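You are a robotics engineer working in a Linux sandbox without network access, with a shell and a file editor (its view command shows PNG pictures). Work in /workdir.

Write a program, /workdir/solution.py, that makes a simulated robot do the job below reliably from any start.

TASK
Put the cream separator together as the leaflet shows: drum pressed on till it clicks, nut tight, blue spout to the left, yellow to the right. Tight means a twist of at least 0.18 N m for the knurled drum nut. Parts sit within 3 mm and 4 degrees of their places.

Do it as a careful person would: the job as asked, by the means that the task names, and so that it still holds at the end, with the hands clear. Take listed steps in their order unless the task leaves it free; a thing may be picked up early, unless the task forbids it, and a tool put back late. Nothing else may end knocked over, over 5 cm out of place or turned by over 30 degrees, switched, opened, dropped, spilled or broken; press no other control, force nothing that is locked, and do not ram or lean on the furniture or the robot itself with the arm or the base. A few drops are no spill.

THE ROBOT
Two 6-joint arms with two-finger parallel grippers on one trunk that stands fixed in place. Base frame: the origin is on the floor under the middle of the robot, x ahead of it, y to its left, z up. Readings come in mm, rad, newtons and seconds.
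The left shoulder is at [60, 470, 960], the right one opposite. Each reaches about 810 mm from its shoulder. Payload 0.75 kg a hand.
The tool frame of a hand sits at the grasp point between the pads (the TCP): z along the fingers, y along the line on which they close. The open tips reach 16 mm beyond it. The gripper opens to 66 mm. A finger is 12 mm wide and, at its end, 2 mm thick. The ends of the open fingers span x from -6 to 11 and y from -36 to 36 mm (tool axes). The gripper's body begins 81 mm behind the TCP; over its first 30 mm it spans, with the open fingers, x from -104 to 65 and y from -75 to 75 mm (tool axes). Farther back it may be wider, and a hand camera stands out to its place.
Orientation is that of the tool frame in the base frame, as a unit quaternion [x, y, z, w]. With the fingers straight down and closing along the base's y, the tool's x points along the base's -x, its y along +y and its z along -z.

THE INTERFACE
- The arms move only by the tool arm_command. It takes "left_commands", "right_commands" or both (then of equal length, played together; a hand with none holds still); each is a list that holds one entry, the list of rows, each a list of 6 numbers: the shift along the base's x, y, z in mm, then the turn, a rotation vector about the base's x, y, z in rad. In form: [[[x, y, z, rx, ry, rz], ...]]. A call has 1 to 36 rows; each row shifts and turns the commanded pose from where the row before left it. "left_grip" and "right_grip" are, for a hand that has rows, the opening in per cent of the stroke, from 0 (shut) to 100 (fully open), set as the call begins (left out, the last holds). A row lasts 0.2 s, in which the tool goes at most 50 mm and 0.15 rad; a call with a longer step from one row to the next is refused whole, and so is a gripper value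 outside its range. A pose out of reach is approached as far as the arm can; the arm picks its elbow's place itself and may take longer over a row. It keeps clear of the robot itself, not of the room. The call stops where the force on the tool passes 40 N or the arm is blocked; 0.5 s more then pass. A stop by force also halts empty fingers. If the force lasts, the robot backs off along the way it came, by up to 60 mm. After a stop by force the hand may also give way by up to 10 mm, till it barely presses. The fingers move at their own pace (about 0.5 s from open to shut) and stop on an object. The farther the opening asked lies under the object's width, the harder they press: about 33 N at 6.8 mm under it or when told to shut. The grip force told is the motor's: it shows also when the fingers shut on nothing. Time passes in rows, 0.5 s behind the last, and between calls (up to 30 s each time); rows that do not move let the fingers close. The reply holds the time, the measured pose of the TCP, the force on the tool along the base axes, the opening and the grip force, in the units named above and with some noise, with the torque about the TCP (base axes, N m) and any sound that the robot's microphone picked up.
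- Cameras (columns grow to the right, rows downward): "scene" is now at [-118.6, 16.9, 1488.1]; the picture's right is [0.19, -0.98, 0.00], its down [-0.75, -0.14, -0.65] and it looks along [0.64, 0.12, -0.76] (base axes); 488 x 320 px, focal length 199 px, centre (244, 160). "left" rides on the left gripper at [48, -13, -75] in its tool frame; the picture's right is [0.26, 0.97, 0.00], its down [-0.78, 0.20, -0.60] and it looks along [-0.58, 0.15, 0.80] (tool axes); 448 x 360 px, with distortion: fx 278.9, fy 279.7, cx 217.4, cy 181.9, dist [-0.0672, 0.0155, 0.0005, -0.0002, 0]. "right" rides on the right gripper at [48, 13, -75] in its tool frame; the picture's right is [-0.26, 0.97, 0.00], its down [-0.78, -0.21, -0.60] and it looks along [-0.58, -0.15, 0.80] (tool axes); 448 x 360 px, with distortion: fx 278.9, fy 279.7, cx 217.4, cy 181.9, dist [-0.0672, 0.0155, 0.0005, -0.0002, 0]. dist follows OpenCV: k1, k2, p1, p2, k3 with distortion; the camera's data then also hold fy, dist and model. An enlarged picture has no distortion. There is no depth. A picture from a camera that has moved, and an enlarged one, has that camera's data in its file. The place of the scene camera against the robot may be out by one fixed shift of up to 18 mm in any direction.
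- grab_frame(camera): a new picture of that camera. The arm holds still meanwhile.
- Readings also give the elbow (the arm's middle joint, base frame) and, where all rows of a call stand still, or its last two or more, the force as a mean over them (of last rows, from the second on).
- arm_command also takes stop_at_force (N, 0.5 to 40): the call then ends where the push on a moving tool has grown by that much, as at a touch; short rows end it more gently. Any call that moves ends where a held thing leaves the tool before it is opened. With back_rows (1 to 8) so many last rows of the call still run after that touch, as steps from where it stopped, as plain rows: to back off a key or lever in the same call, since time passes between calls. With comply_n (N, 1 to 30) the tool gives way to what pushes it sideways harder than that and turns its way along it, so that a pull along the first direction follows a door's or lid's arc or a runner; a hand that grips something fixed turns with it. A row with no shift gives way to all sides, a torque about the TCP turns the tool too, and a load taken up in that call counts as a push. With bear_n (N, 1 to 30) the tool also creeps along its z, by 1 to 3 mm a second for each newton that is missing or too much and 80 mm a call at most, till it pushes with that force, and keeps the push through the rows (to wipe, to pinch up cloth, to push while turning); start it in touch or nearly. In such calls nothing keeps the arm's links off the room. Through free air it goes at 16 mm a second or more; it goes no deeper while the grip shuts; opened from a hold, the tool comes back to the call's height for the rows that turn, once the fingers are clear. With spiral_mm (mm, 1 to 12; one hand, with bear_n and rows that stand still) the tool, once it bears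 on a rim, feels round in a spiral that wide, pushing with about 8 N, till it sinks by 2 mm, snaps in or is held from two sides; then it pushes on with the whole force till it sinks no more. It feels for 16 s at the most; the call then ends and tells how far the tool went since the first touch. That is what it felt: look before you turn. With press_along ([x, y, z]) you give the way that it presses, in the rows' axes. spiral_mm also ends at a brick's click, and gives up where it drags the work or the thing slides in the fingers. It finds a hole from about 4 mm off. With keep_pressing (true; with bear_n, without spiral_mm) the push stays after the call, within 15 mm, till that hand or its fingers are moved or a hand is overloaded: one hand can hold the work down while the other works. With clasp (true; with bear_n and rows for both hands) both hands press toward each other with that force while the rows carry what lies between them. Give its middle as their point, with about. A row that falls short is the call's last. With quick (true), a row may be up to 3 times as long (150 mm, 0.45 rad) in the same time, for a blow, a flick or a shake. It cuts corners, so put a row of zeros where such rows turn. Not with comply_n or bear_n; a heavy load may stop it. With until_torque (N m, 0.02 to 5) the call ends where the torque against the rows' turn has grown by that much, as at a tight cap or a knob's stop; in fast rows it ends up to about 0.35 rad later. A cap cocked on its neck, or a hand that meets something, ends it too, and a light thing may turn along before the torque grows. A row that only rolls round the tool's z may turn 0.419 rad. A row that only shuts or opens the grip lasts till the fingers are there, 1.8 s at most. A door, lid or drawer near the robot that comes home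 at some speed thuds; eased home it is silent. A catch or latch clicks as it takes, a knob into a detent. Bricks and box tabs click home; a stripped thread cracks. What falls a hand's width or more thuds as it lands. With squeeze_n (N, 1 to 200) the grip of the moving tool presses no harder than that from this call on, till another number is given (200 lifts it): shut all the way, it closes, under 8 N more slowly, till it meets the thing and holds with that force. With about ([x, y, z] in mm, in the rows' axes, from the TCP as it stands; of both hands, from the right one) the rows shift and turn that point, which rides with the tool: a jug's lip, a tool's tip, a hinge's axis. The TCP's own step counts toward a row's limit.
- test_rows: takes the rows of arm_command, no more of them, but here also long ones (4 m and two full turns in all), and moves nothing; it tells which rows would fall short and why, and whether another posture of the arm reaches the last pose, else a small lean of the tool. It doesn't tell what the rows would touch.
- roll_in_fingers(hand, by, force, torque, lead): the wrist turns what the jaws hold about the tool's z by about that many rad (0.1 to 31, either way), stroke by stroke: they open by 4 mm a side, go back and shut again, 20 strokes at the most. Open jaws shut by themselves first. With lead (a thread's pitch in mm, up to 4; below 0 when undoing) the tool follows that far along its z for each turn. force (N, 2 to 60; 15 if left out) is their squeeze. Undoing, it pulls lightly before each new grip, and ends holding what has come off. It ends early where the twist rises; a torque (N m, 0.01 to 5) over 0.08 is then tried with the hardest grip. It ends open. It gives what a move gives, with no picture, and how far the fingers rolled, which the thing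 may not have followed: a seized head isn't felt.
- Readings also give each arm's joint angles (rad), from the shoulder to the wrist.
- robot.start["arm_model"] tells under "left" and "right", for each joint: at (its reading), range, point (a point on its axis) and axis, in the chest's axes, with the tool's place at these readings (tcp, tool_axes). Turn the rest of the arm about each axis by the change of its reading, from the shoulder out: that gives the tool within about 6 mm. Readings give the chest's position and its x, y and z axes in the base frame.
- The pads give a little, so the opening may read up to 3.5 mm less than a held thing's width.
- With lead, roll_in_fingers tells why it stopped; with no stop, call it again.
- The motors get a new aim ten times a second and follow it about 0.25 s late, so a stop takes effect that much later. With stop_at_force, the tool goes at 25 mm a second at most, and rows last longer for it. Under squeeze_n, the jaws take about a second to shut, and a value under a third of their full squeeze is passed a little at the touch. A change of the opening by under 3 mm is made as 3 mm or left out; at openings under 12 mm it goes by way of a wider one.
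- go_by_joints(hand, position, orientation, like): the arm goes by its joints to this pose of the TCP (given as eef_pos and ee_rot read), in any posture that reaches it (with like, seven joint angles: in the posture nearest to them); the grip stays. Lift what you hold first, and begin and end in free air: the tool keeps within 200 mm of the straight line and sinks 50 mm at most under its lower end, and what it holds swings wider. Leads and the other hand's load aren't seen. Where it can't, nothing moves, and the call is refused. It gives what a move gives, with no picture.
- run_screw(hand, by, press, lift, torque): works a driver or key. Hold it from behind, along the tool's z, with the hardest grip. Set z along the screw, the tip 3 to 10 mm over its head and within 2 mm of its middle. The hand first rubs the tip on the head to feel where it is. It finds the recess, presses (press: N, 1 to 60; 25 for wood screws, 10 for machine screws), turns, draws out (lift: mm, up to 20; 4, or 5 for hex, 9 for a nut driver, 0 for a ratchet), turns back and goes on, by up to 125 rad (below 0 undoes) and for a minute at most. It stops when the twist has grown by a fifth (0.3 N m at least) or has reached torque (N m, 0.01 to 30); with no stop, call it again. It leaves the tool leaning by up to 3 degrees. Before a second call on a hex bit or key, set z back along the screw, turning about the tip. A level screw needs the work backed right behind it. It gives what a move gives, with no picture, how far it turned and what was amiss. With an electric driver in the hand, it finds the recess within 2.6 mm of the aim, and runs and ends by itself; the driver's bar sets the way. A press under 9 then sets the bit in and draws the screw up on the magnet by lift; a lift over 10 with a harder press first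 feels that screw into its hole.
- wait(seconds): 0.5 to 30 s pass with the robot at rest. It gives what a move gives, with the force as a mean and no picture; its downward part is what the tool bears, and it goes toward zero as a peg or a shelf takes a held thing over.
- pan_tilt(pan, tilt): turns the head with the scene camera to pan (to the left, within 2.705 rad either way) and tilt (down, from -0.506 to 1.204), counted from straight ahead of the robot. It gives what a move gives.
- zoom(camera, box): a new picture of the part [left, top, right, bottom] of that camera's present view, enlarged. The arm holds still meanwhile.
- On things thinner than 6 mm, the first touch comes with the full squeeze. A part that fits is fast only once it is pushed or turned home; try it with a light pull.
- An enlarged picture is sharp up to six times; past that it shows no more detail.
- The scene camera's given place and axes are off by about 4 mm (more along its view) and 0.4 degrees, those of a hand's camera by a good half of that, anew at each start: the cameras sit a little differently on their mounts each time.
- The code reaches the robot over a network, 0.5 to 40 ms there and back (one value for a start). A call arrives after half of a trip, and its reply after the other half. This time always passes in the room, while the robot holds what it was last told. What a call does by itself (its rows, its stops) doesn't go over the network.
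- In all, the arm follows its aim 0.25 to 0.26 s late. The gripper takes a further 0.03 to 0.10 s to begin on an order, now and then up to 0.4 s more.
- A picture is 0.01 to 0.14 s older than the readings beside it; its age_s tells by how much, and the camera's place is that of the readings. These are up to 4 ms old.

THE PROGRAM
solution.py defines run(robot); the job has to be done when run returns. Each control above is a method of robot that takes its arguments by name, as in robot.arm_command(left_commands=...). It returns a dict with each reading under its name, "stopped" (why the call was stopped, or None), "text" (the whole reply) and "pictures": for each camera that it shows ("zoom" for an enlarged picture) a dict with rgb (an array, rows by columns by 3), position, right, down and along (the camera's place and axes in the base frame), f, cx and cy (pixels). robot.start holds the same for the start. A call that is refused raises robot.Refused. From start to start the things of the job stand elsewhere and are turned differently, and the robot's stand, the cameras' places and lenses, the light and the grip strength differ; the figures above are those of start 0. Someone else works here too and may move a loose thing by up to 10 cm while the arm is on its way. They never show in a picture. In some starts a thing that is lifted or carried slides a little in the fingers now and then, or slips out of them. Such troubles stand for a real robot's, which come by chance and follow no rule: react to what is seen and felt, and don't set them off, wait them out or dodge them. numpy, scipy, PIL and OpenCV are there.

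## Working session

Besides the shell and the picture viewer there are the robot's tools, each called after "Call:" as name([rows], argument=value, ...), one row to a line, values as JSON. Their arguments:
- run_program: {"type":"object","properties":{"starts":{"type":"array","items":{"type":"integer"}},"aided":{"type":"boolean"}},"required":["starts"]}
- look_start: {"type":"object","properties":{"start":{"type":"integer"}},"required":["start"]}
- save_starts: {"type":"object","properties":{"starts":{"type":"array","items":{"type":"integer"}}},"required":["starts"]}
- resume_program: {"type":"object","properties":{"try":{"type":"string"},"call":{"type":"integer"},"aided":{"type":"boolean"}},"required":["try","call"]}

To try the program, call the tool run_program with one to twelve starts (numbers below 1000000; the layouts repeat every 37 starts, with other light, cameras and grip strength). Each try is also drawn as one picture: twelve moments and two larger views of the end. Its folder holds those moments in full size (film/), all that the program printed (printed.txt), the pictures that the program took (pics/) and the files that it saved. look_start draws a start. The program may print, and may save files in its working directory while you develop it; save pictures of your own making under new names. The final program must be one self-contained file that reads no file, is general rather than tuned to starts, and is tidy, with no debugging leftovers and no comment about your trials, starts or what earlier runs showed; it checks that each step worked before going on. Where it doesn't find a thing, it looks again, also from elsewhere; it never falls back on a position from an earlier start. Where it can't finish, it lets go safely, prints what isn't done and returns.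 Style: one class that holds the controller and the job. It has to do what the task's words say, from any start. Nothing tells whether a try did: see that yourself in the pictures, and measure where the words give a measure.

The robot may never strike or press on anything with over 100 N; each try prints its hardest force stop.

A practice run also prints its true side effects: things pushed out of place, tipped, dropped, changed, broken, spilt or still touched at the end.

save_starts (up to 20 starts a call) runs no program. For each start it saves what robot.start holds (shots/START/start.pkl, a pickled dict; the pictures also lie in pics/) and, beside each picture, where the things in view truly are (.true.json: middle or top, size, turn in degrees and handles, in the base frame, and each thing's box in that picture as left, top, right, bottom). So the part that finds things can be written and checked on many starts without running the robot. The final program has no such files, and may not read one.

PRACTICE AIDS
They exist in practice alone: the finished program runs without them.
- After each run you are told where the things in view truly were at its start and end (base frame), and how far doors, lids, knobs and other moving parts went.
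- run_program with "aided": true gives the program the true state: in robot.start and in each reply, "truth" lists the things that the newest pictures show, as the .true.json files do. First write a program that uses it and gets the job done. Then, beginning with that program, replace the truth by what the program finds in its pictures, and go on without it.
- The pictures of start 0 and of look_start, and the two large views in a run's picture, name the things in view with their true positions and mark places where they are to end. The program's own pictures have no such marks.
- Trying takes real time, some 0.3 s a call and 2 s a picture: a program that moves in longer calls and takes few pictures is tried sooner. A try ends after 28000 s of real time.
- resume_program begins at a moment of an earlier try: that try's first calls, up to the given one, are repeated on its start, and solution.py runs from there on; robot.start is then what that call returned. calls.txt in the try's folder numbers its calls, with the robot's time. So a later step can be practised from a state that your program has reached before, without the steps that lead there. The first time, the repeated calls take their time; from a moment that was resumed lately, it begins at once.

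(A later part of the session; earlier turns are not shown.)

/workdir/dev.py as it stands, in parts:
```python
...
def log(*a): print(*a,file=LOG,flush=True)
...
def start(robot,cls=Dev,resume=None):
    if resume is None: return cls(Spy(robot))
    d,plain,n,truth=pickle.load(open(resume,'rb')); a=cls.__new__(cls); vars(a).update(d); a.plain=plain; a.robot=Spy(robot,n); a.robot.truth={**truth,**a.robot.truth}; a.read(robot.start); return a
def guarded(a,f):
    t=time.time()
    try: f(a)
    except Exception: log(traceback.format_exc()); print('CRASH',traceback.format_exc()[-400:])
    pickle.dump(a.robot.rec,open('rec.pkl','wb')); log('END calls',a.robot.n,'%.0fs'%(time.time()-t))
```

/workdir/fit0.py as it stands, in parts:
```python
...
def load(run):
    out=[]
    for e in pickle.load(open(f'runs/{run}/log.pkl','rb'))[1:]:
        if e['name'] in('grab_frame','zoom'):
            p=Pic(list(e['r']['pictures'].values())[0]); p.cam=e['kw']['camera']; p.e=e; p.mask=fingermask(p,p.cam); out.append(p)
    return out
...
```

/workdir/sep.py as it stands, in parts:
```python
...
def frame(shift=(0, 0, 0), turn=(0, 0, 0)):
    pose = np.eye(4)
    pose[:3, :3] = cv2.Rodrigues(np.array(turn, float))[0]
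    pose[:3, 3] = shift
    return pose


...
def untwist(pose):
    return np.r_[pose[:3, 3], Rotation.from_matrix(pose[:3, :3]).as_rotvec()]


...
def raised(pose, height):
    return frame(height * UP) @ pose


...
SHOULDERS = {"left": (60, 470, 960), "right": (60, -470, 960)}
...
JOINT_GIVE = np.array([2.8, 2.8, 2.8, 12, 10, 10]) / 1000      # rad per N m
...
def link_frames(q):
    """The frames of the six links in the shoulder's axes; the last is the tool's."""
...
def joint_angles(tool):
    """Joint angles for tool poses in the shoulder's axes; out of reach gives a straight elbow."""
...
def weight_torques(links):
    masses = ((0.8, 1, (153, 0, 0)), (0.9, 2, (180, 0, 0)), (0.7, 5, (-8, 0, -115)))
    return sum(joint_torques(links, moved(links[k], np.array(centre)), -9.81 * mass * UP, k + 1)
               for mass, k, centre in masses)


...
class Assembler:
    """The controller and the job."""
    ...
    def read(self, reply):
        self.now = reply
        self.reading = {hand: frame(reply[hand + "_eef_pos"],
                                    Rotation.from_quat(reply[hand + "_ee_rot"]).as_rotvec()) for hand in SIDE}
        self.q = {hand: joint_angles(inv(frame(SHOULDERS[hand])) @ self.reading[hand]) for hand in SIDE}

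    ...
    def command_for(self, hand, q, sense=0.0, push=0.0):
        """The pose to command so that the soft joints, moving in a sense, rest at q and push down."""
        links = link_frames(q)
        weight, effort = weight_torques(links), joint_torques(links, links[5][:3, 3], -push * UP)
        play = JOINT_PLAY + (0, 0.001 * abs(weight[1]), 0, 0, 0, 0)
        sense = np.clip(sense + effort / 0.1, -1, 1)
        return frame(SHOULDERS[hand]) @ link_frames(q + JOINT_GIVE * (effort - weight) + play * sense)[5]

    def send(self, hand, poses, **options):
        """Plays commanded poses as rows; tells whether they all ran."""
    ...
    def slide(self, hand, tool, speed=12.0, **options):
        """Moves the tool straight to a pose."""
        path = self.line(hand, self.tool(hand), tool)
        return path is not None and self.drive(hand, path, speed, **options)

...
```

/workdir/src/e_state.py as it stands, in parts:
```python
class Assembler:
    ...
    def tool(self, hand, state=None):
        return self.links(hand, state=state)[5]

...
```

View /workdir/v/a.png

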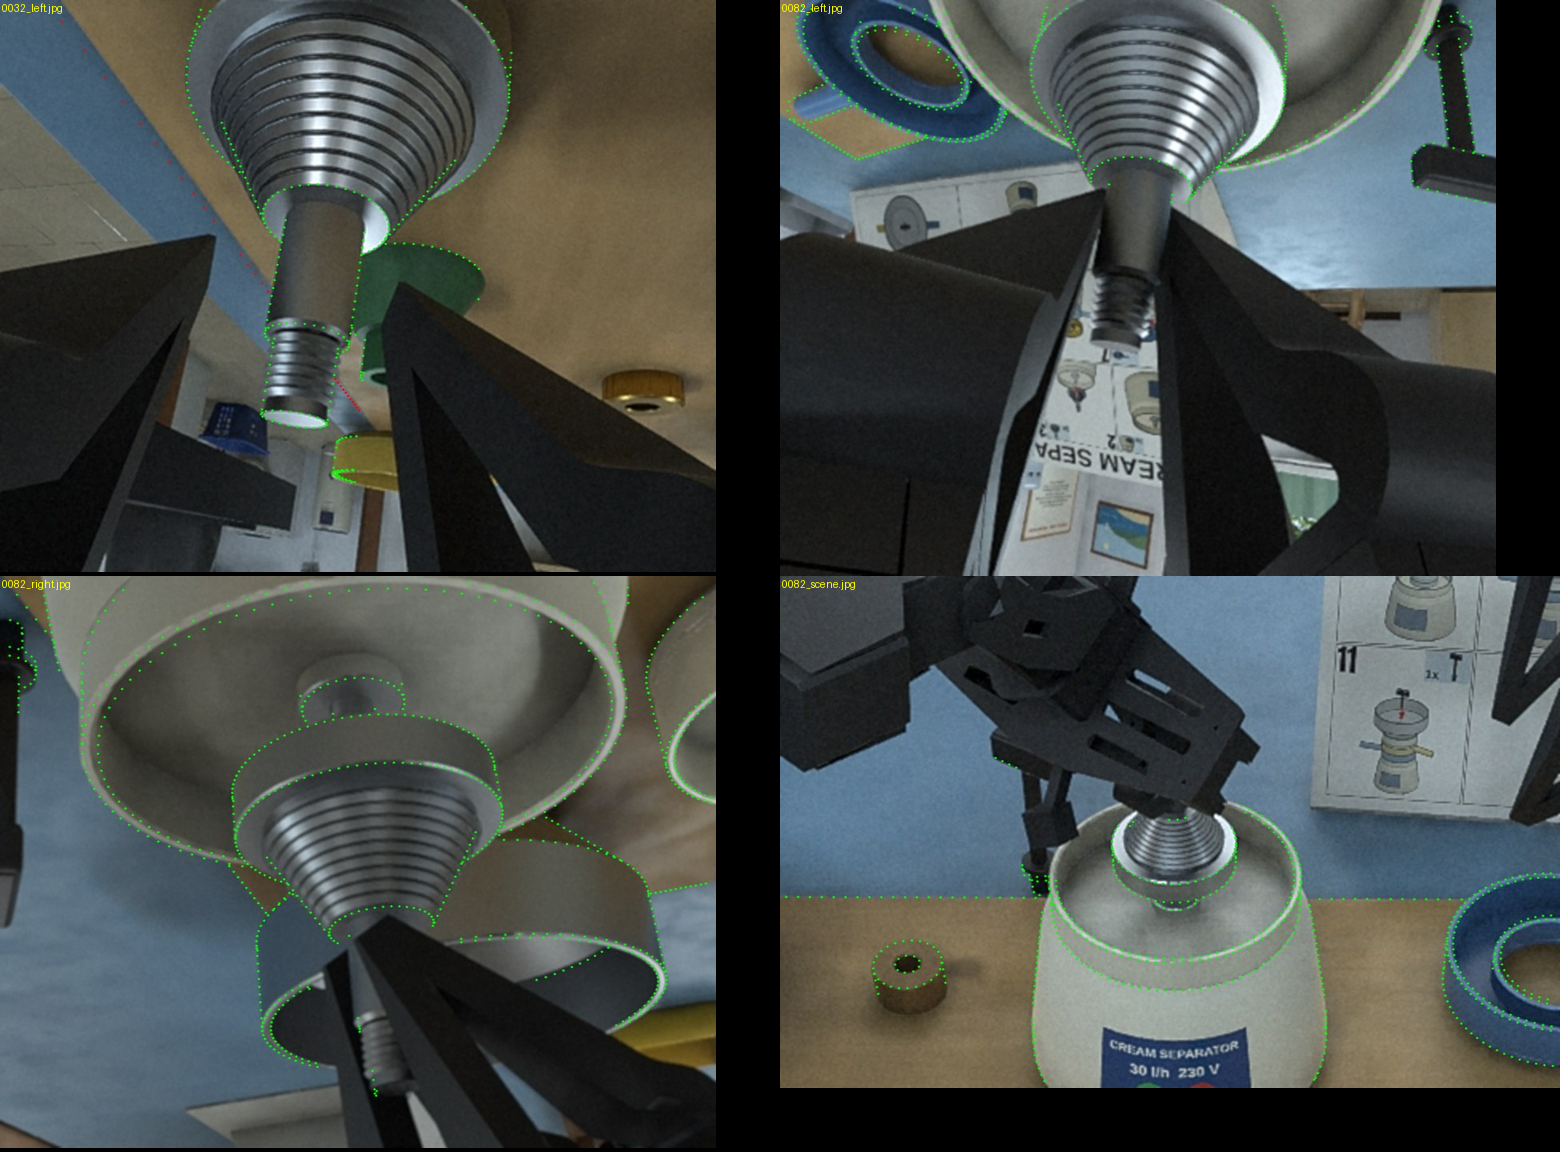

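```bash
cd /workdir; cat > jl.py <<'E'
import sys,pickle; sys.path.insert(0,'/workdir')
from sep import *
np.set_printoptions(precision=1,suppress=True,linewidth=220,sign=' ',floatmode='fixed')
def series(run,hand,start=0):
    rec=pickle.load(open(f'/workdir/runs/{run}/rec.pkl','rb')); st=pickle.load(open(f'/workdir/shots/{start%37}/start.pkl','rb'))
    a=Assembler(Record(start=st)); aim=a.aim[hand].copy(); S=inv(frame(SHOULDERS[hand])); out=[]; last=a.q[hand]
    for n,k,kw,r in rec:
        if hand+'_commands' in kw:
            for row in kw[hand+'_commands'][0]:
                aim[:3,3]+=row[:3]; aim[:3,:3]=frame(turn=row[3:])[:3,:3]@aim[:3,:3]
            a.read(r); q=a.q[hand]; qc=joint_angles(S@aim); w=weight_torques(link_frames(q))
            out.append((n,len(kw[hand+'_commands'][0]),q,qc,q-last,qc-q+JOINT_GIVE*w,w)); last=q
    return out
if __name__=='__main__':
    for n,rows,q,qc,dq,off,w in series(sys.argv[1],sys.argv[2]):
        if n>=int(sys.argv[3]): print(n,rows,'dq',' '.join('%6.1f'%x for x in (1000*dq).clip(-999,999)),' off',' '.join('%5.1f'%x for x in 1000*off),' w %.1f %.1f'%(w[1],w[2]))
E
python jl.py 014_start0 left 27
```

```text
27 25 dq -839.3  999.0 -528.5 -712.9 -480.9  999.0  off  -2.5   8.8  -9.7  -4.9   4.0   5.6  w 7.7 3.2
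29 5 dq  -35.6   38.5    7.7  -24.5  -58.7   10.9  off  -4.0  13.2  -1.4  -4.5   2.6   2.5  w 7.8 3.1
31 3 dq  -21.1   26.1   -3.6  -20.0  -31.6    4.8  off  -0.9  16.4 -15.5  -0.0   6.2   5.6  w 7.9 3.1
33 2 dq    1.1    5.4   -4.2    0.2    1.1    5.7  off   9.4  16.5 -14.7  -2.7  14.9  10.2  w 7.9 3.1
34 2 dq    2.6    5.5   -3.8   -1.2   10.3    2.5  off   8.4  12.6 -10.8  -2.5   7.7  10.6  w 7.9 3.0
35 2 dq   -0.2   -0.5   -0.1    1.9   -2.5    3.9  off   7.4 -12.0   3.3  -3.7   4.3   7.5  w 7.9 3.0
36 2 dq    3.0   -0.6    1.5   -1.9   -1.7    0.2  off   5.8 -12.4   2.9  -4.7   6.2   2.6  w 7.9 3.0
37 3 dq    0.6   -0.3    1.6   -2.6   -2.6    0.6  off   5.1 -12.1   1.3  -2.1   8.8   2.1  w 7.9 3.0
38 3 dq   -0.7  -22.3    1.5   16.7   18.6  -22.1  off   2.8 -16.5 -15.5  -4.7  11.5  -2.7  w 7.8 3.1
40 20 dq -104.7   64.4 -574.6  798.2 -189.4 -999.0  off   6.5  16.6 -16.5  -3.1  -2.8   8.4  w 9.0 4.0
42 2 dq   -0.6    4.7   -7.5    8.8   -2.6   -4.1  off  -2.1  14.9   3.4  -4.8 -10.2   6.9  w 9.0 4.0
43 2 dq    0.4    3.3    1.6   -2.4  -10.0    6.3  off  -1.4  12.2   4.1  -9.8  -5.3   9.5  w 9.1 4.0
44 2 dq   -0.8   -0.6    2.9   -4.3    2.9    0.2  off  -2.6 -14.3   2.6  -6.0  -6.7   3.2  w 9.0 4.0
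45 2 dq   -0.9   -0.2    0.2    5.2   -9.8   -1.9  off   1.6 -14.9  -4.7  -6.7  -0.2   4.2  w 9.1 4.0
49 2 dq    0.6   -0.7    7.2   -3.9    1.1    1.3  off   0.2 -16.5  -1.2  -3.4   7.8   0.9  w 9.0 4.0
50 2 dq    0.3   -0.2  -25.3    0.3   21.9    1.6  off  -3.3 -17.5   8.3   0.8 -10.4  -3.6  w 9.1 4.0
51 2 dq   -2.6    1.6    5.4    4.7   -6.1   -4.8  off  -1.8 -20.2  22.9  -2.3 -14.3  -2.4  w 9.1 4.0
52 2 dq   -0.6   -2.4   11.4   -0.5   -9.9   -3.0  off   8.0 -19.7  17.4  -6.2  -8.6   5.8  w 9.0 4.0
56 2 dq    4.9    0.3   15.0   -7.3   -7.3    7.7  off   4.8 -24.1  12.1  -2.4  -7.2   5.0  w 9.0 4.0
57 2 dq   -2.3   -0.9    0.7    8.8    2.6   -5.8  off  -2.7 -25.8  -4.1  -4.1  -5.3   1.3  w 9.0 4.0
58 2 dq    0.1   -2.9   -2.2   -4.2    1.3    2.8  off   1.5 -25.0  -3.7  -7.0  -8.5   6.4  w 9.0 4.0
59 2 dq    0.1   -1.9   -2.5   -0.4   -4.8   -1.0  off   1.2 -23.8   0.0  -4.2  -5.3   4.3  w 9.0 4.0
63 2 dq   -0.3    0.7   21.9    5.5  -11.7   -0.5  off  -0.4   7.7   2.3  -5.9  -7.8   4.9  w 9.0 4.0
64 2 dq   -1.1    3.2  -10.1    2.8   -1.5   -3.4  off   1.9   7.4  -6.2 -14.7  -4.2   9.2  w 9.0 4.0
65 2 dq    1.4   -1.1    2.3  -12.1   -5.2    4.4  off   5.9   9.8   1.9  -5.7   2.7  10.5  w 9.0 4.0
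66 2 dq   -0.7    4.3   -4.3    6.7   13.3   -1.9  off   0.4   7.4  -2.5  -4.4  -6.3   7.5  w 9.0 4.0
70 2 dq   -0.3   -2.4    9.9    1.7   -9.2   -1.6  off   4.2 -18.7   6.6  -8.7 -11.4  11.8  w 9.0 4.0
71 2 dq    0.9    1.0    1.4   -4.6  -17.8    4.4  off   5.2 -11.0  -7.7  -6.5   4.2  10.8  w 9.0 4.0
72 2 dq   -0.0    0.0   -0.4    3.2   15.8   -1.1  off   1.4 -20.5 -10.6  -4.6  -1.7   6.3  w 9.0 4.0
73 2 dq    0.6   -1.5   -9.1   -3.8   -0.0    2.1  off   0.8 -19.7  -2.7  -3.8  -6.6   5.4  w 9.0 4.0
77 2 dq   -0.6   -0.6   13.9    1.9   -8.4   -2.9  off   0.6   4.8  -1.0  -3.8   3.5   6.0  w 9.0 4.0
78 2 dq   -0.1    1.3  -12.5    0.4    9.4    0.4  off   3.5   7.0  -7.0  -5.9   0.5   9.4  w 9.0 4.0
79 2 dq    0.2   -0.6    4.7   -0.9   -2.4    0.3  off   3.8  -5.2   4.1  -5.6  -1.1   9.0  w 9.0 4.0
```

```bash
cd /workdir; cat > solution.py <<'E'
import sys; sys.path.insert(0,'/workdir')
from dev import *
def job(a):
    h='left'; a.slide(h,raised(a.tool(h),30)); S=frame(SHOULDERS[h]); qc=joint_angles(inv(S)@a.aim[h]); log('q',a.q[h])
    f=lambda v:' '.join('%6.1f'%x for x in 1000*v)
    q0=a.q[h].copy(); c0=qc.copy()
    for j,rows in ((2,1),(2,5),(1,1),(4,1),(0,1)):
        log('joint',j,'rows',rows)
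        for st in (8,8,8,4,4,-8,-8,-8,-8,-4,-4,20,-20,8):
            st=st*(1.6 if j==1 else 1); e=np.eye(6)[j]*st/1000
            Assembler.send(a,h,[S@link_frames(qc+e*(k+1)/rows)[5] for k in range(rows)]); qc=qc+e; q1=a.q[h].copy()
            a.read(a.robot.wait(seconds=0.7)); log('%6.1f'%(1000*(qc-c0)[j]),'|',f(q1-q0),'| drift',f(a.q[h]-q1))
def run(robot): guarded(start(robot,resume='/workdir/runs/014_start0/ck_hover.pkl'),job)
E
```

```text
(no output)
```

Call:
resume_program(try="014_start0", call=83)

```text
start 0: the program ran to its end; ended at 248 s after 141 calls; force stops 0; side effects: sep drum is still touched; picture: runs/015_start0/film.png
truly, at the start (base frame, mm): dividing cone middle [400.0, -12.0, 775.0], turned -90.0 degrees; drum cover middle [411.0, -130.0, 780.0], turned 51.0 degrees; skim milk spout middle [605.0, -215.0, 774.0], turned 0.0 degrees; cream spout middle [401.0, -286.0, 774.0], turned 107.0 degrees; float chamber middle [420.0, 197.0, 779.0], turned -90.0 degrees; milk float middle [408.0, 403.0, 769.0], turned 18.0 degrees; separator bowl middle [580.0, 323.0, 800.0], turned -90.0 degrees; milk stopper middle [695.0, 107.0, 802.0], turned -122.0 degrees; separator drum middle [400.0, 75.0, 792.0], turned -90.0 degrees; knurled drum nut middle [490.0, -100.0, 764.0], turned -90.0 degrees; separator motor middle [565.0, 25.0, 820.0], turned -90.0 degrees; dairy board middle [515.0, 25.0, 764.0], turned -90.0 degrees
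truly, at the end (base frame, mm): dividing cone middle [400.0, -12.0, 775.0], turned -90.0 degrees; drum cover middle [411.0, -130.0, 780.0], turned 51.0 degrees; skim milk spout middle [605.0, -215.0, 774.0], turned 0.0 degrees; cream spout middle [401.0, -286.0, 774.0], turned 107.0 degrees; float chamber middle [420.0, 197.0, 779.0], turned -90.0 degrees; milk float middle [408.0, 403.0, 769.0], turned 18.0 degrees; separator bowl middle [580.0, 323.0, 800.0], turned -90.0 degrees; milk stopper middle [695.0, 107.0, 802.0], turned -122.0 degrees; separator drum middle [564.0, 22.0, 965.0], turned -10.0 degrees; knurled drum nut middle [490.0, -100.0, 764.0], turned -90.0 degrees; separator motor middle [565.0, 25.0, 820.0], turned -90.0 degrees; dairy board middle [515.0, 25.0, 764.0], turned -90.0 degrees; cream separator leaflet middle [839.0, -266.0, 883.0], turned -96.0 degrees
```

```bash
cd /workdir; cat runs/015_start0/log.txt
```

```text
  84 drive l 4 miss [-0.9 0.9 -4.1|0.1 0.3 -0.1] F [-1  0 -5] w12.9 
q [-0.74  0.78  0.82  0.06  0.91 -0.03]
joint 2 rows 1
   8.0 |   -1.0   -3.0    0.4    0.4    5.5    3.0 | drift    0.5    0.3   -3.8    0.8    5.9    0.5
  16.0 |   -0.6   -5.5    2.7    4.5    4.8    4.7 | drift    0.2    0.5   -2.2   -0.9    4.0   -0.1
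  24.0 |   -1.2   -2.2   -1.3    4.7   10.7    5.4 | drift   -0.1   -1.2    2.2    0.1   -1.0   -0.2
  28.0 |   -0.4   -6.5   17.4    3.2    0.4    5.2 | drift   -0.1   -0.4    0.7    0.1   -0.3   -0.2
  32.0 |   -1.0   -8.2   20.8    4.1    2.9    4.4 | drift   -0.5    0.9   -3.3    1.6    4.9   -0.8
  24.0 |   -1.2   -9.5   21.5    4.1    3.5    4.3 | drift   -0.2    1.7   -6.2   -0.1    4.5    0.1
  16.0 |   -2.2   -9.2   10.3    5.9    1.2    2.4 | drift    0.5   -0.3   -0.8   -2.7    0.4    1.5
   8.0 |   -1.1   -8.3   -5.8    2.5   11.1    3.5 | drift   -0.1    1.1   -4.4   -0.0    3.3    0.1
   0.0 |   -2.0   -7.8  -16.6    3.8   14.7    1.2 | drift    0.6    0.1   -1.7   -2.7    0.8    1.6
  -4.0 |   -1.4   -7.2  -20.3   -0.2   14.5    3.3 | drift   -0.2   -1.4    2.1    0.9   -3.1    0.2
  -8.0 |   -1.0  -10.0  -16.9   -2.1   10.8    5.0 | drift    0.1    2.1   -6.5   -0.3    4.4    0.4
  12.0 |   -0.8   -9.6  -12.9    0.8    9.8    6.0 | drift    0.0   -0.8    2.1    0.1   -1.3   -0.1
  -8.0 |   -1.7   -9.3  -15.5    4.8    6.7    1.7 | drift    0.6    0.0   -5.2   -2.2    2.0    2.3
   0.0 |   -1.0   -9.7  -21.7    1.6   11.8    4.6 | drift   -0.1    0.4   -1.4    0.1    1.0   -0.1
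joint 2 rows 5
   8.0 |   -1.6  -10.5  -12.0    3.9    6.1    2.1 | drift   -0.1   -0.4    0.8    0.1   -0.3   -0.2
  16.0 |   -1.9  -11.3   -8.3    4.1    8.3    2.9 | drift   -0.1   -0.4    0.8    0.1   -0.3   -0.2
  24.0 |   -1.5  -12.1    9.8    5.5   -2.2    3.9 | drift    0.0   -0.8    1.7    0.0   -1.0   -0.1
  28.0 |   -1.5  -13.1   11.8    4.1   10.3    5.3 | drift    0.0   -0.0   -0.6   -0.0    0.6    0.0
  32.0 |   -1.8  -11.9   14.6    6.2    4.3    1.9 | drift    0.1   -0.4    1.0   -0.1   -0.6    0.1
  24.0 |   -0.9  -14.2   16.3    1.8    1.1    5.2 | drift   -0.1    0.3   -1.3    0.1    1.0   -0.1
  16.0 |   -1.6  -14.6   10.6    3.0    5.4    4.2 | drift   -0.6   -0.6    0.5    2.1   -1.8   -3.4
   8.0 |   -1.8  -13.5  -14.2    7.1   17.4    5.2 | drift    0.2   -1.6    3.3   -0.6   -4.4   -1.8
   0.0 |   -1.9  -14.0  -21.1    0.1   15.5    3.6 | drift   -0.2   -1.3    2.5    0.9   -3.5    0.1
  -4.0 |   -2.4  -16.9  -15.1    5.0   -2.5    1.2 | drift    0.3    1.8   -3.9   -1.0    4.5    0.1
  -8.0 |   -2.5  -16.7  -16.3    4.7    5.0    0.6 | drift    0.1    0.4   -1.8   -0.2    1.4    0.3
  12.0 |   -1.8  -14.6  -13.5   -2.4   13.8    4.4 | drift    0.3    1.0   -2.8   -0.1    2.4   -0.3
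  -8.0 |   -2.0  -13.3  -33.9    2.8   19.4    4.7 | drift    0.2   -1.6    3.4   -0.5   -4.4   -1.8
   0.0 |   -1.8  -12.9  -32.4    3.9   10.8    3.0 | drift    0.1   -0.4    1.4   -0.1   -1.0    0.1
joint 1 rows 1
  12.8 |   -2.0  -14.5  -19.7    5.1    2.3    3.7 | drift    0.0    1.7   -2.8   -0.8    3.5   -0.3
  25.6 |   -1.5    5.2  -22.4    2.6   12.0    5.9 | drift   -1.2   -0.5    1.3    5.0   -1.3   -5.7
  38.4 |   -1.4   12.0  -21.7    2.5   11.1    5.0 | drift   -0.3   -0.0    0.4    0.2   -0.3   -0.3
  44.8 |   -2.1   14.5  -16.2    3.3    8.2    4.9 | drift    0.2    2.6   -2.1   -1.1    1.3    0.6
  51.2 |   -2.4   21.2  -20.6    5.3    3.9    1.7 | drift   -0.6    1.9    2.0    0.2    2.8   -1.4
  38.4 |   -2.0   24.0  -24.6    3.5   18.5    3.7 | drift   -0.8   -0.7    1.3    1.7   -7.3   -2.9
  25.6 |   -2.2   22.7  -28.9    3.5   19.1    2.5 | drift   -0.7    0.7   -1.1    1.8   -8.0   -0.9
  12.8 |   -2.3   19.0  -29.0    3.2   11.4    3.8 | drift    0.0   -0.8    1.2    0.0   -0.4   -0.0
  -0.0 |   -2.7   10.1  -22.2    7.5   10.9    2.0 | drift    0.1   -0.5   -1.2   -1.1    3.4    0.7
  -6.4 |   -2.7    2.7  -23.3    7.2   14.3    1.3 | drift   -0.3   -0.1   -2.2    0.1    2.3   -0.1
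 -12.8 |   -3.8   -5.6  -27.2    8.9   13.2   -0.5 | drift   -0.1   -0.4   -0.6    0.0    1.0   -0.1
  19.2 |   -2.4   -6.2  -23.5    4.1   11.1    4.3 | drift   -0.7    3.6   -5.5    1.0    6.8   -1.5
 -12.8 |   -3.1   -7.6  -15.8    4.2    8.9    0.5 | drift   -1.3   -2.5    1.7    2.8   -2.6   -2.3
   0.0 |   -3.5   -9.5  -15.5    5.6    2.2    0.3 | drift    0.0   -0.0   -0.7   -0.0    0.7    0.1
joint 4 rows 1
   8.0 |   -3.3   -8.8  -18.3    5.2   22.4   -1.0 | drift    0.0    0.0   -1.7   -0.1    1.7    0.1
  16.0 |   -3.4  -10.7  -16.8    2.3   22.1    2.0 | drift    0.0    0.0   -0.7   -0.0    0.7    0.0
  24.0 |   -2.9  -10.4  -17.8    4.5   27.8    1.9 | drift    0.0    0.0   -0.7   -0.0    0.7    0.1
  28.0 |   -2.9   -9.9  -24.0    3.5   46.6    1.5 | drift    0.1    1.3   -5.7   -0.3    4.4    0.5
  32.0 |   -2.9  -10.1  -29.2    2.0   49.6    2.2 | drift   -0.0    0.8   -2.2   -0.0    1.4    0.1
  24.0 |   -3.2  -12.4  -25.0    6.4   37.7    1.6 | drift   -0.0    0.8   -2.2   -0.1    1.4    0.1
  16.0 |   -2.8  -12.3  -25.7    4.9   35.8    2.4 | drift   -0.0    1.7   -4.8   -0.1    3.1    0.2
   8.0 |   -3.3  -10.3  -30.1    6.0   20.0    1.4 | drift    0.2    0.2   -0.4   -1.0    0.4    2.5
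   0.0 |   -3.1   -9.7  -31.6    4.5   18.3    2.1 | drift   -0.2   -1.4    3.5    0.9   -4.5    0.1
  -4.0 |   -3.3   -9.6  -32.0    4.1   13.9    2.6 | drift    0.0    0.0   -0.3   -0.0    0.3    0.0
  -8.0 |   -3.3   -9.6  -32.7    4.1   14.6    2.7 | drift    0.1    0.5   -1.5   -0.1    1.0    0.2
  12.0 |   -2.6  -12.7  -11.7    5.1   10.7    2.8 | drift    0.4    0.1   -0.3   -3.4    1.2    1.6
  -8.0 |   -3.2  -12.3  -14.5    3.7    8.0    0.7 | drift   -0.2    0.7   -2.4    0.9    1.6   -2.4
   0.0 |   -2.6  -12.1  -16.9    0.9    9.5    2.4 | drift    0.4    1.3   -3.1   -1.0   -3.0    1.4
joint 0 rows 1
   8.0 |   -0.6  -11.2  -22.9    2.6   15.5    6.8 | drift   -0.5   -0.9    2.2    3.0   -4.9   -3.7
  16.0 |   11.1  -11.5  -22.7    0.5   11.6    5.8 | drift    0.6    0.5   -1.7   -0.5    1.1    0.9
  24.0 |   16.7  -10.8  -25.2    2.3   16.4    4.3 | drift    1.2   -4.2    8.8    0.2   -6.4    0.8
  28.0 |   23.8  -11.8  -23.4   -1.3   15.5    7.8 | drift    0.1   -1.6    2.9    1.7   -3.1   -2.6
  32.0 |   26.5  -13.9  -20.3   -2.9   12.1    6.3 | drift    0.0   -0.0   -0.2    1.6   -1.8   -2.6
  24.0 |   25.6  -11.3  -25.3    3.7   14.1    1.3 | drift   -0.8   -0.2   -0.0    0.6    0.2   -0.9
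  16.0 |   14.9  -11.4  -37.3    5.7   23.8    2.0 | drift   -0.7   -0.2    0.4   -1.3   -3.7   -4.4
   8.0 |    9.2  -11.1  -37.8    5.6   20.8   -1.0 | drift    0.3   -1.6    3.3   -2.4   -4.7    3.6
   0.0 |    1.4  -11.4  -44.4    1.8   23.0    2.8 | drift   -1.1   -2.2    5.5    2.8   -6.7   -2.4
  -4.0 |   -3.6  -12.7  -40.3    5.1   16.9    3.2 | drift   -0.5   -0.1    1.2    0.4   -1.1   -0.7
  -8.0 |   -5.9  -12.7  -38.5    3.8   16.2    1.2 | drift    0.5    2.5   -2.8   -2.1    2.2    3.2
  12.0 |    3.6  -12.9  -35.7   -1.7   15.0    5.7 | drift    2.2   -0.9    4.4    2.6   -4.1   -1.6
  -8.0 |   -6.5  -10.8  -37.6   -0.4   16.5    3.9 | drift   -1.2   -0.8    1.6   -2.0   -1.3    1.4
   0.0 |   -5.5  -10.2  -37.6    0.3   16.8    6.6 | drift    0.1   -2.3    5.5    9.3   -4.6   -5.2
END calls 224 124s
```

```bash
cd /workdir; python - <<'E'
import pickle,numpy as np
from sep import *
np.set_printoptions(precision=4,suppress=True,linewidth=220)
rec=pickle.load(open('runs/015_start0/rec.pkl','rb'))
r0=rec[0][3]; print(r0['left_eef_pos'],r0['left_ee_rot'],r0['left_joint angles'],r0['left_elbow'])
J=lambda r:np.array(r['left_joint angles'])[[0,1,3,4,5,6]]
for n,k,kw,r in rec[1:58:2]+rec[57:86:2]:
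    w=rec[n-rec[0][0]+1][3]
    print(n,np.round(1000*(J(r)-J(r0))).astype(int),np.round(1000*(J(w)-J(r))).astype(int),np.round(np.array(w['left_eef_pos'])-r['left_eef_pos'],1),np.round(1000*(np.array(w['left_ee_rot'])-r['left_ee_rot'])))
for t in ('0082','0076'):
    pre,pics,name=pickle.load(open(f'runs/014_start0/ov/{t}.pkl','rb')); print(pics[1]['given'][:3])
import json,glob
print(open(sorted(glob.glob('runs/014_start0/pics/*.json'))[-2]).read())
E
```

```text
[562.0, 24.1, 963.2] [0.339, 0.887, -0.092, 0.299] [0.74, 0.778, 0.0, 0.819, -0.059, 0.909, 0.031] [247.0, 299.1, 1131.9]
85 [ 0 -1  0  3  7 -7] [ 0  0 -4 -3  6  0] [0.1 0.6 0.7] [ 0.  0.  1. -1.]
87 [ 0 -3 -2 -2  9 -7] [ 0  0  0 -2  4  0] [-0.2  0.2  0.1] [ 0.  1.  0. -1.]
89 [ 0 -3  3 -4  9 -7] [ 0 -2  0  0  0  0] [-0.2  0.1  0. ] [0. 0. 0. 0.]
91 [ 0 -5 15 -4  4 -7] [0 0 0 0 0 0] [-0.1  0.   0. ] [0. 0. 0. 0.]
93 [ 0 -7 15 -4  9 -7] [2 0 0 0 2 0] [-0.2  0.1  0.2] [ 0.  0.  1. -1.]
95 [ 2 -7 15 -4 11 -7] [ 0  0 -1  0  0  0] [ 0.2 -0.3  0.9] [0. 0. 0. 0.]
97 [ 2 -7  7 -2  6 -5] [ 0  0 -2  0  0  0] [ 0.  -0.1  0.5] [ 0.  0. -1.  0.]
99 [ 2 -7 -7 -2 13 -5] [ 0  0 -2  0  0  0] [ 0.1 -0.2  0.7] [0. 0. 0. 0.]
101 [  2  -7 -18   1  16  -5] [ 0 -1  0  0  0  0] [ 0.1 -0.1  0.5] [ 0.  0. -1.  0.]
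103 [  2  -8 -18   1  14  -5] [ 0  0 -2  0  0  0] [ 0.1 -0.1  0.4] [ 0. -1.  0.  1.]
105 [  2  -8 -21   3  16  -5] [ 0  0 -2  0  2  0] [ 0.3 -0.2  0.8] [0. 0. 0. 0.]
107 [  2  -8 -14   0  13  -5] [ 0  0  1  0 -2  0] [-0.1  0.1 -0.2] [0. 0. 0. 0.]
109 [  2  -8 -16  -2   9  -5] [ 0  0 -4  0  0  0] [ 0.4 -0.3  1.9] [ 0. -1. -1.  1.]
111 [  2  -8 -21   0  13  -5] [ 0 -2  0  0  0  0] [ 0.  -0.1  0.2] [0. 0. 0. 0.]
113 [  2 -10 -13   0   9  -5] [ 0  0  0  0 -2  0] [-0.1  0.   0. ] [0. 0. 0. 0.]
115 [  2 -10 -11   0  11  -5] [0 0 2 0 0 0] [-0.1  0.   0. ] [0. 0. 0. 0.]
117 [  2 -10   8  -4   2  -5] [ 0 -2  0  0 -2  0] [-0.1  0.1 -0.1] [0. 0. 0. 0.]
119 [  2 -12   8  -4  14  -5] [0 0 0 0 0 0] [0.  0.  0.2] [0. 0. 0. 0.]
121 [  2 -12  15  -4   6  -5] [0 0 0 0 0 0] [ 0.   0.1 -0.1] [0. 0. 0. 0.]
123 [  2 -12  14  -2   4  -5] [ 0 -2  0  0  0  0] [ 0.  -0.1  0.2] [0. 0. 0. 0.]
125 [  2 -14   8  -2   7  -5] [0 0 0 0 0 0] [ 0.1 -0.2  0.4] [-1.  0.  0.  1.]
127 [  2 -14 -13  -6  16  -5] [0 0 0 0 0 0] [ 0.1 -0.1  0.2] [-1.  0. -1.  1.]
129 [  2 -14 -21   1  16  -5] [0 0 0 0 0 0] [ 0.1 -0.1  0.3] [ 0. -1.  0.  1.]
131 [  2 -14 -21   0   4  -5] [0 0 0 0 0 0] [ 0.   0.1 -0.1] [ 0.  1.  0. -1.]
133 [  2 -14 -23   0  13  -5] [0 0 0 0 0 0] [0.1 0.  0.3] [0. 0. 0. 0.]
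135 [  2 -14 -14   3  16  -5] [0 0 0 0 0 0] [0.2 0.1 0.2] [0. 1. 0. 0.]
137 [  2 -14 -34  -2  20  -5] [0 0 0 0 0 0] [ 0.1 -0.1  0.2] [-1.  0. -1.  1.]
139 [  2 -14 -32  -2  11  -5] [0 0 2 0 0 0] [ 0.   0.1 -0.2] [0. 0. 0. 0.]
141 [  2 -14 -21  -2   4  -5] [0 0 0 0 0 0] [-0.1  0.  -0.4] [ 0.  1.  0. -1.]
141 [  2 -14 -21  -2   4  -5] [0 0 0 0 0 0] [-0.1  0.  -0.4] [ 0.  1.  0. -1.]
143 [  2   4 -20  -2  13  -5] [ 0  2 -1  0  0  0] [0. 0. 0.] [-1.  1.  1.  1.]
145 [  2  13 -21  -2  13  -5] [0 0 0 0 0 0] [-0.1 -0.1 -0.1] [0. 0. 0. 0.]
147 [  2  16 -20  -2  11  -5] [0 2 0 0 2 0] [ 0.1 -0.1 -1. ] [ 0.  0.  0. -1.]
149 [  2  21 -20  -2   4  -3] [0 4 0 0 3 0] [-0.8  0.3 -2.4] [ 0.  1.  1. -3.]
151 [  2  25 -25  -4  20  -3] [ 0  0  2  0 -7  0] [ 0.5 -0.9  0.8] [-1. -1. -1.  3.]
153 [  2  25 -32  -2  23  -3] [ 0 -2  0  0 -9  0] [ 0.9 -1.2  0.9] [ 0. -1. -1.  4.]
155 [  2  20 -27  -2  13  -3] [ 0 -2  0  0 -2  0] [-0.1  0.1  0.1] [0. 0. 0. 0.]
157 [  4  13 -27  -6  16  -3] [ 0 -2  0  0  2  0] [-0.3  0.2  0.4] [ 0.  0.  0. -1.]
159 [  4   6 -27  -6  20  -3] [ 0 -2 -1  0  0  0] [-0.1 -0.1  0.7] [0. 0. 0. 0.]
161 [  4  -5 -28  -6  14  -3] [0 0 0 0 0 0] [-0.1  0.   0.4] [0. 0. 0. 0.]
163 [  4  -5 -25  -4  14  -3] [0 2 0 0 2 0] [-0.3 -0.1 -0.9] [ 0.  1.  1. -2.]
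165 [  4  -7 -18  -2  11  -3] [ 0 -1  0  0  0  0] [-0.2 -0.4  1.3] [0. 0. 0. 2.]
167 [  4  -8 -16  -4   4  -3] [0 0 0 0 0 0] [0.  0.  0.2] [0. 0. 0. 0.]
169 [  4  -8 -18  -2  23  -3] [0 0 0 0 0 0] [0.  0.  0.5] [0. 0. 0. 0.]
[[  0.4841   0.3091   0.8186 491.3   ]
 [  0.8677  -0.0491  -0.4946  66.5   ]
 [ -0.1127   0.9498  -0.292  968.2   ]]
[[  0.4842   0.3059   0.8197 492.2   ]
 [  0.8675  -0.0456  -0.4954  65.9   ]
 [ -0.1142   0.951   -0.2875 970.2   ]]
{"position": [491.3, 66.5, 968.2], "right": [0.4841, 0.8678, -0.1128], "down": [0.3091, -0.0491, 0.9497], "along": [0.8187, -0.4946, -0.292], "f": 278.9, "cx": 217.4, "cy": 181.9, "fy": 279.7, "dist": [-0.0672, 0.0155, 0.0005, -0.0002, 0], "model": "radial", "age_s": 0.039}
```

```bash
cd /workdir; python - <<'E'
import pickle,numpy as np
from sep import *
np.set_printoptions(precision=1,suppress=True,linewidth=220,floatmode='fixed',sign=' ')
rec=pickle.load(open('runs/015_start0/rec.pkl','rb'))
d=pickle.load(open('runs/014_start0/ck_hover.pkl','rb'))[0]; aim=d['aim']['left'].copy()
J=lambda r:np.array(r['left_joint angles'])[[0,1,3,4,5,6]]*[-1,1,1,-1,1,-1]
S=inv(frame(SHOULDERS['left']))
for n,k,kw,r in rec:
    if 'left_commands' in kw:
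        for row in kw['left_commands'][0]: aim[:3,3]+=row[:3]; aim[:3,:3]=frame(turn=row[3:])[:3,:3]@aim[:3,:3]
    elif n>168:
        T=frame(r['left_eef_pos'],Rotation.from_quat(r['left_ee_rot']).as_rotvec()); qc=joint_angles(S@aim)
        print(n,r['t'],(T-aim)[:3,3],1000*untwist(inv(aim)@T)[3:],'q-qc',1000*(J(r)-qc),r['left_contact_force'])
E
```

```text
170 195.8 [ -2.5   1.6 -30.2] [-4.5 59.4 -0.5] q-qc [-3.7 34.1 17.0  6.4  9.3 -6.9] [-4.2, 3.0, -3.4]
172 197.7 [ -2.2   0.6 -28.9] [-1.9 50.9  0.6] q-qc [-3.7 32.1 15.0  4.4  3.3 -6.9] [-0.3, -1.1, -2.6]
174 199.6 [ -1.4   0.7 -28.3] [-3.9 47.8  1.5] q-qc [-3.7 32.1 15.0  6.4  0.3 -6.9] [-1.7, 1.2, -1.5]
176 201.6 [ -2.3   1.6 -27.0] [-3.7 57.1  0.2] q-qc [-3.7 32.1  8.0  6.4 17.3 -6.9] [-5.7, 6.1, -3.3]
178 203.5 [ -1.8   0.7 -25.3] [-2.5 50.6 -0.2] q-qc [-3.7 32.1  5.0  6.4 13.3 -6.9] [-1.6, 2.4, -1.7]
180 205.4 [ -1.5   1.1 -25.1] [-5.6 48.5  2.1] q-qc [-3.7 32.1  5.0 10.4 12.3 -6.9] [2.5, -1.6, -1.5]
182 207.4 [ -2.0   1.6 -25.4] [-4.7 54.1  1.7] q-qc [-3.7 32.1  5.0 10.4 18.3 -6.9] [-4.1, 4.4, -2.7]
184 209.3 [ -0.8   0.2 -24.5] [-4.4 44.0  3.4] q-qc [-3.7 32.1  5.0  8.4  7.3 -6.9] [2.9, -3.3, -0.5]
186 211.2 [ -1.3   0.6 -25.1] [-4.6 47.0  2.1] q-qc [-3.7 32.1  5.0  8.4 12.3 -6.9] [2.6, -3.1, -0.4]
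188 213.2 [ -1.4   0.4 -24.8] [-3.6 48.6  1.7] q-qc [-3.7 32.1  5.0  6.4 12.3 -6.9] [-0.4, 0.4, -2.0]
190 215.2 [ -1.8   0.8 -25.1] [-3.7 52.6  1.7] q-qc [-3.7 32.1  3.0  6.4 16.3 -6.9] [-3.6, 4.2, -3.0]
192 217.1 [ -1.6   0.9 -29.1] [-1.8 47.7  1.9] q-qc [-3.7 32.1 19.0  6.4 -1.7 -6.9] [6.8, -6.5, -1.0]
194 219.0 [ -3.2   1.9 -30.0] [-3.9 61.4 -1.6] q-qc [-3.7 32.1 17.0  4.4 15.3 -6.9] [-3.9, 3.6, -3.5]
196 221.0 [ -1.5   0.5 -27.8] [-0.7 48.0 -0.1] q-qc [-1.7 30.1 15.0  4.4  1.3 -6.9] [4.4, -3.3, -0.5]
198 222.9 [ -4.4  -2.0 -27.1] [-0.9 49.7  8.1] q-qc [-7.7 30.1 14.0 10.4  7.3 -4.9] [0.2, -0.1, -1.8]
200 224.8 [ -2.6  -0.3 -26.6] [  0.5  49.7   4.2] q-qc [-3.7 30.1 14.0  3.4  7.3 -2.9] [-2.0, -0.9, -2.2]
202 226.7 [ -3.8  -0.4 -26.9] [-0.2 50.7  5.8] q-qc [-4.7 30.1 14.0  4.4  8.3 -2.9] [1.1, -1.2, -1.5]
204 228.7 [ -3.0   0.1 -26.5] [  0.1  50.6   3.0] q-qc [-3.7 30.1 12.0  3.4 10.3 -2.9] [-3.4, 3.2, -2.9]
206 230.6 [ -3.5  -1.0 -26.0] [  2.2  48.3   1.4] q-qc [-5.7 30.1 12.0  1.4  8.3 -2.9] [-0.4, -0.3, -1.0]
208 232.5 [ -0.0   2.9 -26.0] [-6.3 49.9 -3.4] q-qc [ 2.3 30.1 12.0  4.4  8.3 -6.9] [0.8, 0.9, -1.9]
210 234.6 [ -0.5   1.0 -21.8] [-5.1 44.1 -4.6] q-qc [ 0.3 30.1 -0.0  4.4 15.3 -6.9] [-0.8, 0.9, -0.8]
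212 236.5 [  1.0   2.3 -21.6] [-6.0 41.5 -2.9] q-qc [ 1.3 30.1 -2.0  6.4 15.3 -6.9] [-6.1, 5.9, -3.2]
214 238.4 [  1.1   1.5 -19.1] [-6.5 36.3 -3.4] q-qc [ 2.3 30.1 -9.0  6.4 15.3 -4.9] [1.7, -2.3, 0.9]
216 240.3 [  1.1   1.3 -19.5] [-6.8 36.4 -0.6] q-qc [ 0.3 32.1 -7.0  8.4 14.3 -4.9] [1.9, -0.7, -0.5]
218 242.4 [  1.9   2.2 -20.7] [-5.6 39.6 -3.0] q-qc [ 3.3 32.1 -4.0  6.4 12.3 -4.9] [4.5, -3.7, 0.2]
220 244.3 [ -2.5  -2.1 -21.5] [  0.9  38.0   3.2] q-qc [-6.7 30.1 -2.0  3.4 10.3 -2.9] [4.9, -3.5, 1.4]
222 246.2 [  0.2   0.8 -21.6] [-0.8 40.2 -2.8] q-qc [ 1.3 32.1 -0.0  1.4 10.3 -2.9] [2.7, -2.9, -0.2]
224 248.3 [ -1.2  -0.6 -22.1] [-6.5 39.5  5.4] q-qc [-4.7 32.1 -0.0 10.4 10.3 -4.9] [1.2, -0.6, -0.7]
```

```bash
cd /workdir; cat > solution.py <<'E'
import sys; sys.path.insert(0,'/workdir')
from dev import *
def job(a):
    h='left'; a.slide(h,raised(a.tool(h),30)); S=frame(SHOULDERS[h]); qc=joint_angles(inv(S)@a.aim[h]); log('q',a.q[h])
    f=lambda v:' '.join('%6.1f'%x for x in 1000*v)
    J=lambda r:np.array(r['left_joint angles'])[[0,1,3,4,5,6]]*[-1,1,1,-1,1,-1]
    c0=qc.copy()
    for j in (2,4,0):
        log('joint',j)
        for st in (8,8,8,4,4,-8,-8,-8,-8,-4,-4,20,-20,8):
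            qc=qc+np.eye(6)[j]*st/1000; P=S@link_frames(qc)[5]; t=time.time()
            r=a.robot.go_by_joints(hand=h,position=P[:3,3].tolist(),orientation=Rotation.from_matrix(P[:3,:3]).as_quat().tolist(),like=np.insert(qc*[-1,1,1,-1,1,-1],2,0).tolist())
            log('%6.1f'%(1000*(qc-c0)[j]),'|',f(J(r)-qc),r['t'],'%.1f'%(time.time()-t))
def run(robot): guarded(start(robot,resume='/workdir/runs/014_start0/ck_hover.pkl'),job)
E
```

```text
(no output)
```

Call:
resume_program(try="014_start0", call=83)

```text
start 0: the program ran to its end; ended at 131 s after 43 calls; force stops 0; side effects: sep drum is still touched; picture: runs/016_start0/film.png
truly, at the start (base frame, mm): dividing cone middle [400.0, -12.0, 775.0], turned -90.0 degrees; drum cover middle [411.0, -130.0, 780.0], turned 51.0 degrees; skim milk spout middle [605.0, -215.0, 774.0], turned 0.0 degrees; cream spout middle [401.0, -286.0, 774.0], turned 107.0 degrees; float chamber middle [420.0, 197.0, 779.0], turned -90.0 degrees; milk float middle [408.0, 403.0, 769.0], turned 18.0 degrees; separator bowl middle [580.0, 323.0, 800.0], turned -90.0 degrees; milk stopper middle [695.0, 107.0, 802.0], turned -122.0 degrees; separator drum middle [400.0, 75.0, 792.0], turned -90.0 degrees; knurled drum nut middle [490.0, -100.0, 764.0], turned -90.0 degrees; separator motor middle [565.0, 25.0, 820.0], turned -90.0 degrees; dairy board middle [515.0, 25.0, 764.0], turned -90.0 degrees
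truly, at the end (base frame, mm): dividing cone middle [400.0, -12.0, 775.0], turned -90.0 degrees; drum cover middle [411.0, -130.0, 780.0], turned 51.0 degrees; skim milk spout middle [605.0, -215.0, 774.0], turned 0.0 degrees; cream spout middle [401.0, -286.0, 774.0], turned 107.0 degrees; float chamber middle [420.0, 197.0, 779.0], turned -90.0 degrees; milk float middle [408.0, 403.0, 769.0], turned 18.0 degrees; separator bowl middle [580.0, 323.0, 800.0], turned -90.0 degrees; milk stopper middle [695.0, 107.0, 802.0], turned -122.0 degrees; separator drum middle [562.0, 21.0, 959.0], turned -11.0 degrees; knurled drum nut middle [490.0, -100.0, 764.0], turned -90.0 degrees; separator motor middle [565.0, 25.0, 820.0], turned -90.0 degrees; dairy board middle [515.0, 25.0, 764.0], turned -90.0 degrees; cream separator leaflet middle [839.0, -266.0, 883.0], turned -96.0 degrees
```

```bash
cd /workdir; cat runs/016_start0/log.txt | cut -c1-200 | head -60
```

```text
  84 drive l 4 miss [-0.9 0.9 -4.1|0.1 0.3 -0.1] F [-1  0 -5] w12.9 
q [-0.74  0.78  0.82  0.06  0.91 -0.03]
joint 2
   8.0 |    0.3   42.1   25.0    3.4   -3.7   -4.9 101.6 0.6
  16.0 |    0.3   42.1   17.0    6.4    3.3   -4.9 102.3 0.7
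  24.0 |    0.3   41.1    9.0    6.4   15.3   -4.9 103.0 0.6
  28.0 |    0.3   41.1    5.0    6.4   12.3   -4.9 103.7 0.6
  32.0 |    0.3   41.1    4.0    6.4    5.3   -4.9 104.5 0.7
  24.0 |    0.3   41.1   12.0    6.4   12.3   -4.9 105.2 0.6
  16.0 |    0.3   41.1   13.0   -2.6    1.3    2.1 105.9 0.6
   8.0 |    0.3   41.1   14.0   -2.6   12.3    2.1 106.6 0.6
   0.0 |    0.3   41.1   12.0   -0.6   12.3    2.1 107.3 0.6
  -4.0 |    0.3   41.1   16.0    3.4   10.3    2.1 108.1 0.5
  -8.0 |    0.3   39.1   11.0    3.4   12.3    2.1 108.8 0.6
  12.0 |    0.3   39.1   -0.0    1.4   10.3    2.1 109.5 0.6
  -8.0 |    0.3   39.1    8.0    1.4   17.3    2.1 110.2 0.7
   0.0 |    0.3   39.1    7.0    3.4    3.3    2.1 111.0 0.5
joint 4
   8.0 |    0.3   39.1   10.0    3.4   12.3    2.1 111.7 0.5
  16.0 |    0.3   39.1   10.0    3.4    8.3    2.1 112.4 0.8
  24.0 |    0.3   39.1   10.0    1.4    2.3    2.1 113.2 0.6
  28.0 |    0.3   37.1   19.0    1.4   -3.7    2.1 113.9 0.5
  32.0 |    0.3   37.1   19.0    1.4   -0.7    2.1 114.6 0.6
  24.0 |    0.3   37.1   17.0   -0.6    7.3    2.1 115.3 0.5
  16.0 |    0.3   37.1   15.0    1.4   11.3    2.1 116.0 0.6
   8.0 |    0.3   37.1   14.0   -0.6    0.3    2.1 116.7 0.5
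   0.0 |    0.3   37.1   14.0   -0.6   10.3    2.1 117.5 0.6
  -4.0 |    0.3   37.1   14.0   -0.6   12.3    2.1 118.2 0.5
  -8.0 |    0.3   37.1   14.0    1.4    4.3    2.1 118.9 0.5
  12.0 |    0.3   35.1   14.0    1.4   -1.7    2.1 119.6 0.7
  -8.0 |    0.3   35.1   14.0    1.4   15.3    2.1 120.4 0.6
   0.0 |    0.3   35.1   14.0   -0.6   -1.7    2.1 121.1 0.6
joint 0
   8.0 |   -4.7   35.1   14.0   -0.6    0.3    2.1 121.8 0.6
  16.0 |   -1.7   35.1   14.0   -5.6    3.3    2.1 122.5 0.7
  24.0 |   -6.7   35.1   14.0    3.4    5.3    5.1 123.3 0.5
  28.0 |   -4.7   35.1   14.0    3.4    5.3    5.1 124.0 0.5
  32.0 |   -3.7   35.1   14.0    1.4    1.3    5.1 124.7 0.5
  24.0 |    4.3   35.1   14.0    1.4    8.3    5.1 125.4 0.5
  16.0 |    1.3   34.1   14.0    4.4    7.3    0.1 126.2 0.5
   8.0 |    2.3   34.1   12.0    3.4   12.3    0.1 126.9 0.5
   0.0 |    3.3   34.1   12.0    3.4    1.3    0.1 127.6 0.5
  -4.0 |    4.3   34.1   12.0    3.4    3.3    0.1 128.3 0.5
  -8.0 |    3.3   34.1   12.0    3.4    3.3    0.1 129.0 0.6
  12.0 |   -2.7   34.1   12.0   -0.6    3.3    0.1 129.8 0.5
  -8.0 |    4.3   34.1   12.0   -3.6    3.3    0.1 130.5 0.5
   0.0 |   -3.7   34.1   12.0   -9.6    3.3    5.1 131.2 0.6
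END calls 126 25s
```

```bash
cd /workdir; cat > solution.py <<'E'
import sys; sys.path.insert(0,'/workdir')
from dev import *
def job(a):
    h='left'; a.slide(h,raised(a.tool(h),45)); S=frame(SHOULDERS[h]); q0=a.q[h].copy(); base=a.command_for(h,q0); qc=joint_angles(inv(S)@base); log('q',q0)
    rng=np.random.default_rng(1); send=lambda P,**k:Assembler.send(a,h,P,**k)
    fk=lambda q:S@link_frames(q)[5]
    D=np.array([5,15,10,5,7,5])/1000
    for mode in ('plain','zeros','small','force','joints','dither','dither2','same'):
        E=[]
        for k in range(8):
            off=frame(rng.normal(size=3)*.7,rng.normal(size=3)*.002); T=base@off; q=joint_angles(inv(S)@T)
            pre=[T@frame(rng.normal(size=3)*3,rng.normal(size=3)*.01)]; via=raised(T,25)
            if mode=='plain': send(pre+[via,via,T])
            if mode=='same': T=base; via=raised(T,25); send(pre+[via,via,T])
            if mode=='zeros': send(pre+[via,via,T]+[T]*4)
            if mode=='small': send(pre+[via,via]+[raised(T,z) for z in (18,12,7,4,2,1,.5,0)])
            if mode=='force': send(pre+[via,via,T],stop_at_force=40)
            if mode=='joints':
                send(pre+[via]); a.read(a.robot.go_by_joints(hand=h,position=T[:3,3].tolist(),orientation=Rotation.from_matrix(T[:3,:3]).as_quat().tolist(),like=np.insert(q*[-1,1,1,-1,1,-1],2,0).tolist())); a.aim[h]=T
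            if mode=='dither': send(pre+[via,T]+[fk(q+D*s*(-1)**i) for i,s in enumerate(np.linspace(2,.6,10))]+[T])
            if mode=='dither2': send(pre+[via,T]+[fk(q+D*[1,1,-1,1,1,1]*s*(-1)**i) for i,s in enumerate(np.linspace(2,.6,10))]+[T])
            R=a.reading[h]; E.append(np.r_[(R-T)[:3,3],1000*untwist(R@inv(T))[3:],1000*(a.q[h]-q)])
        log(mode,'mean',np.mean(E,0).round(1),'\n      sd',np.std(E,0).round(1))
def run(robot): guarded(start(robot,resume='/workdir/runs/014_start0/ck_hover.pkl'),job)
E
```

```text
(no output)
```

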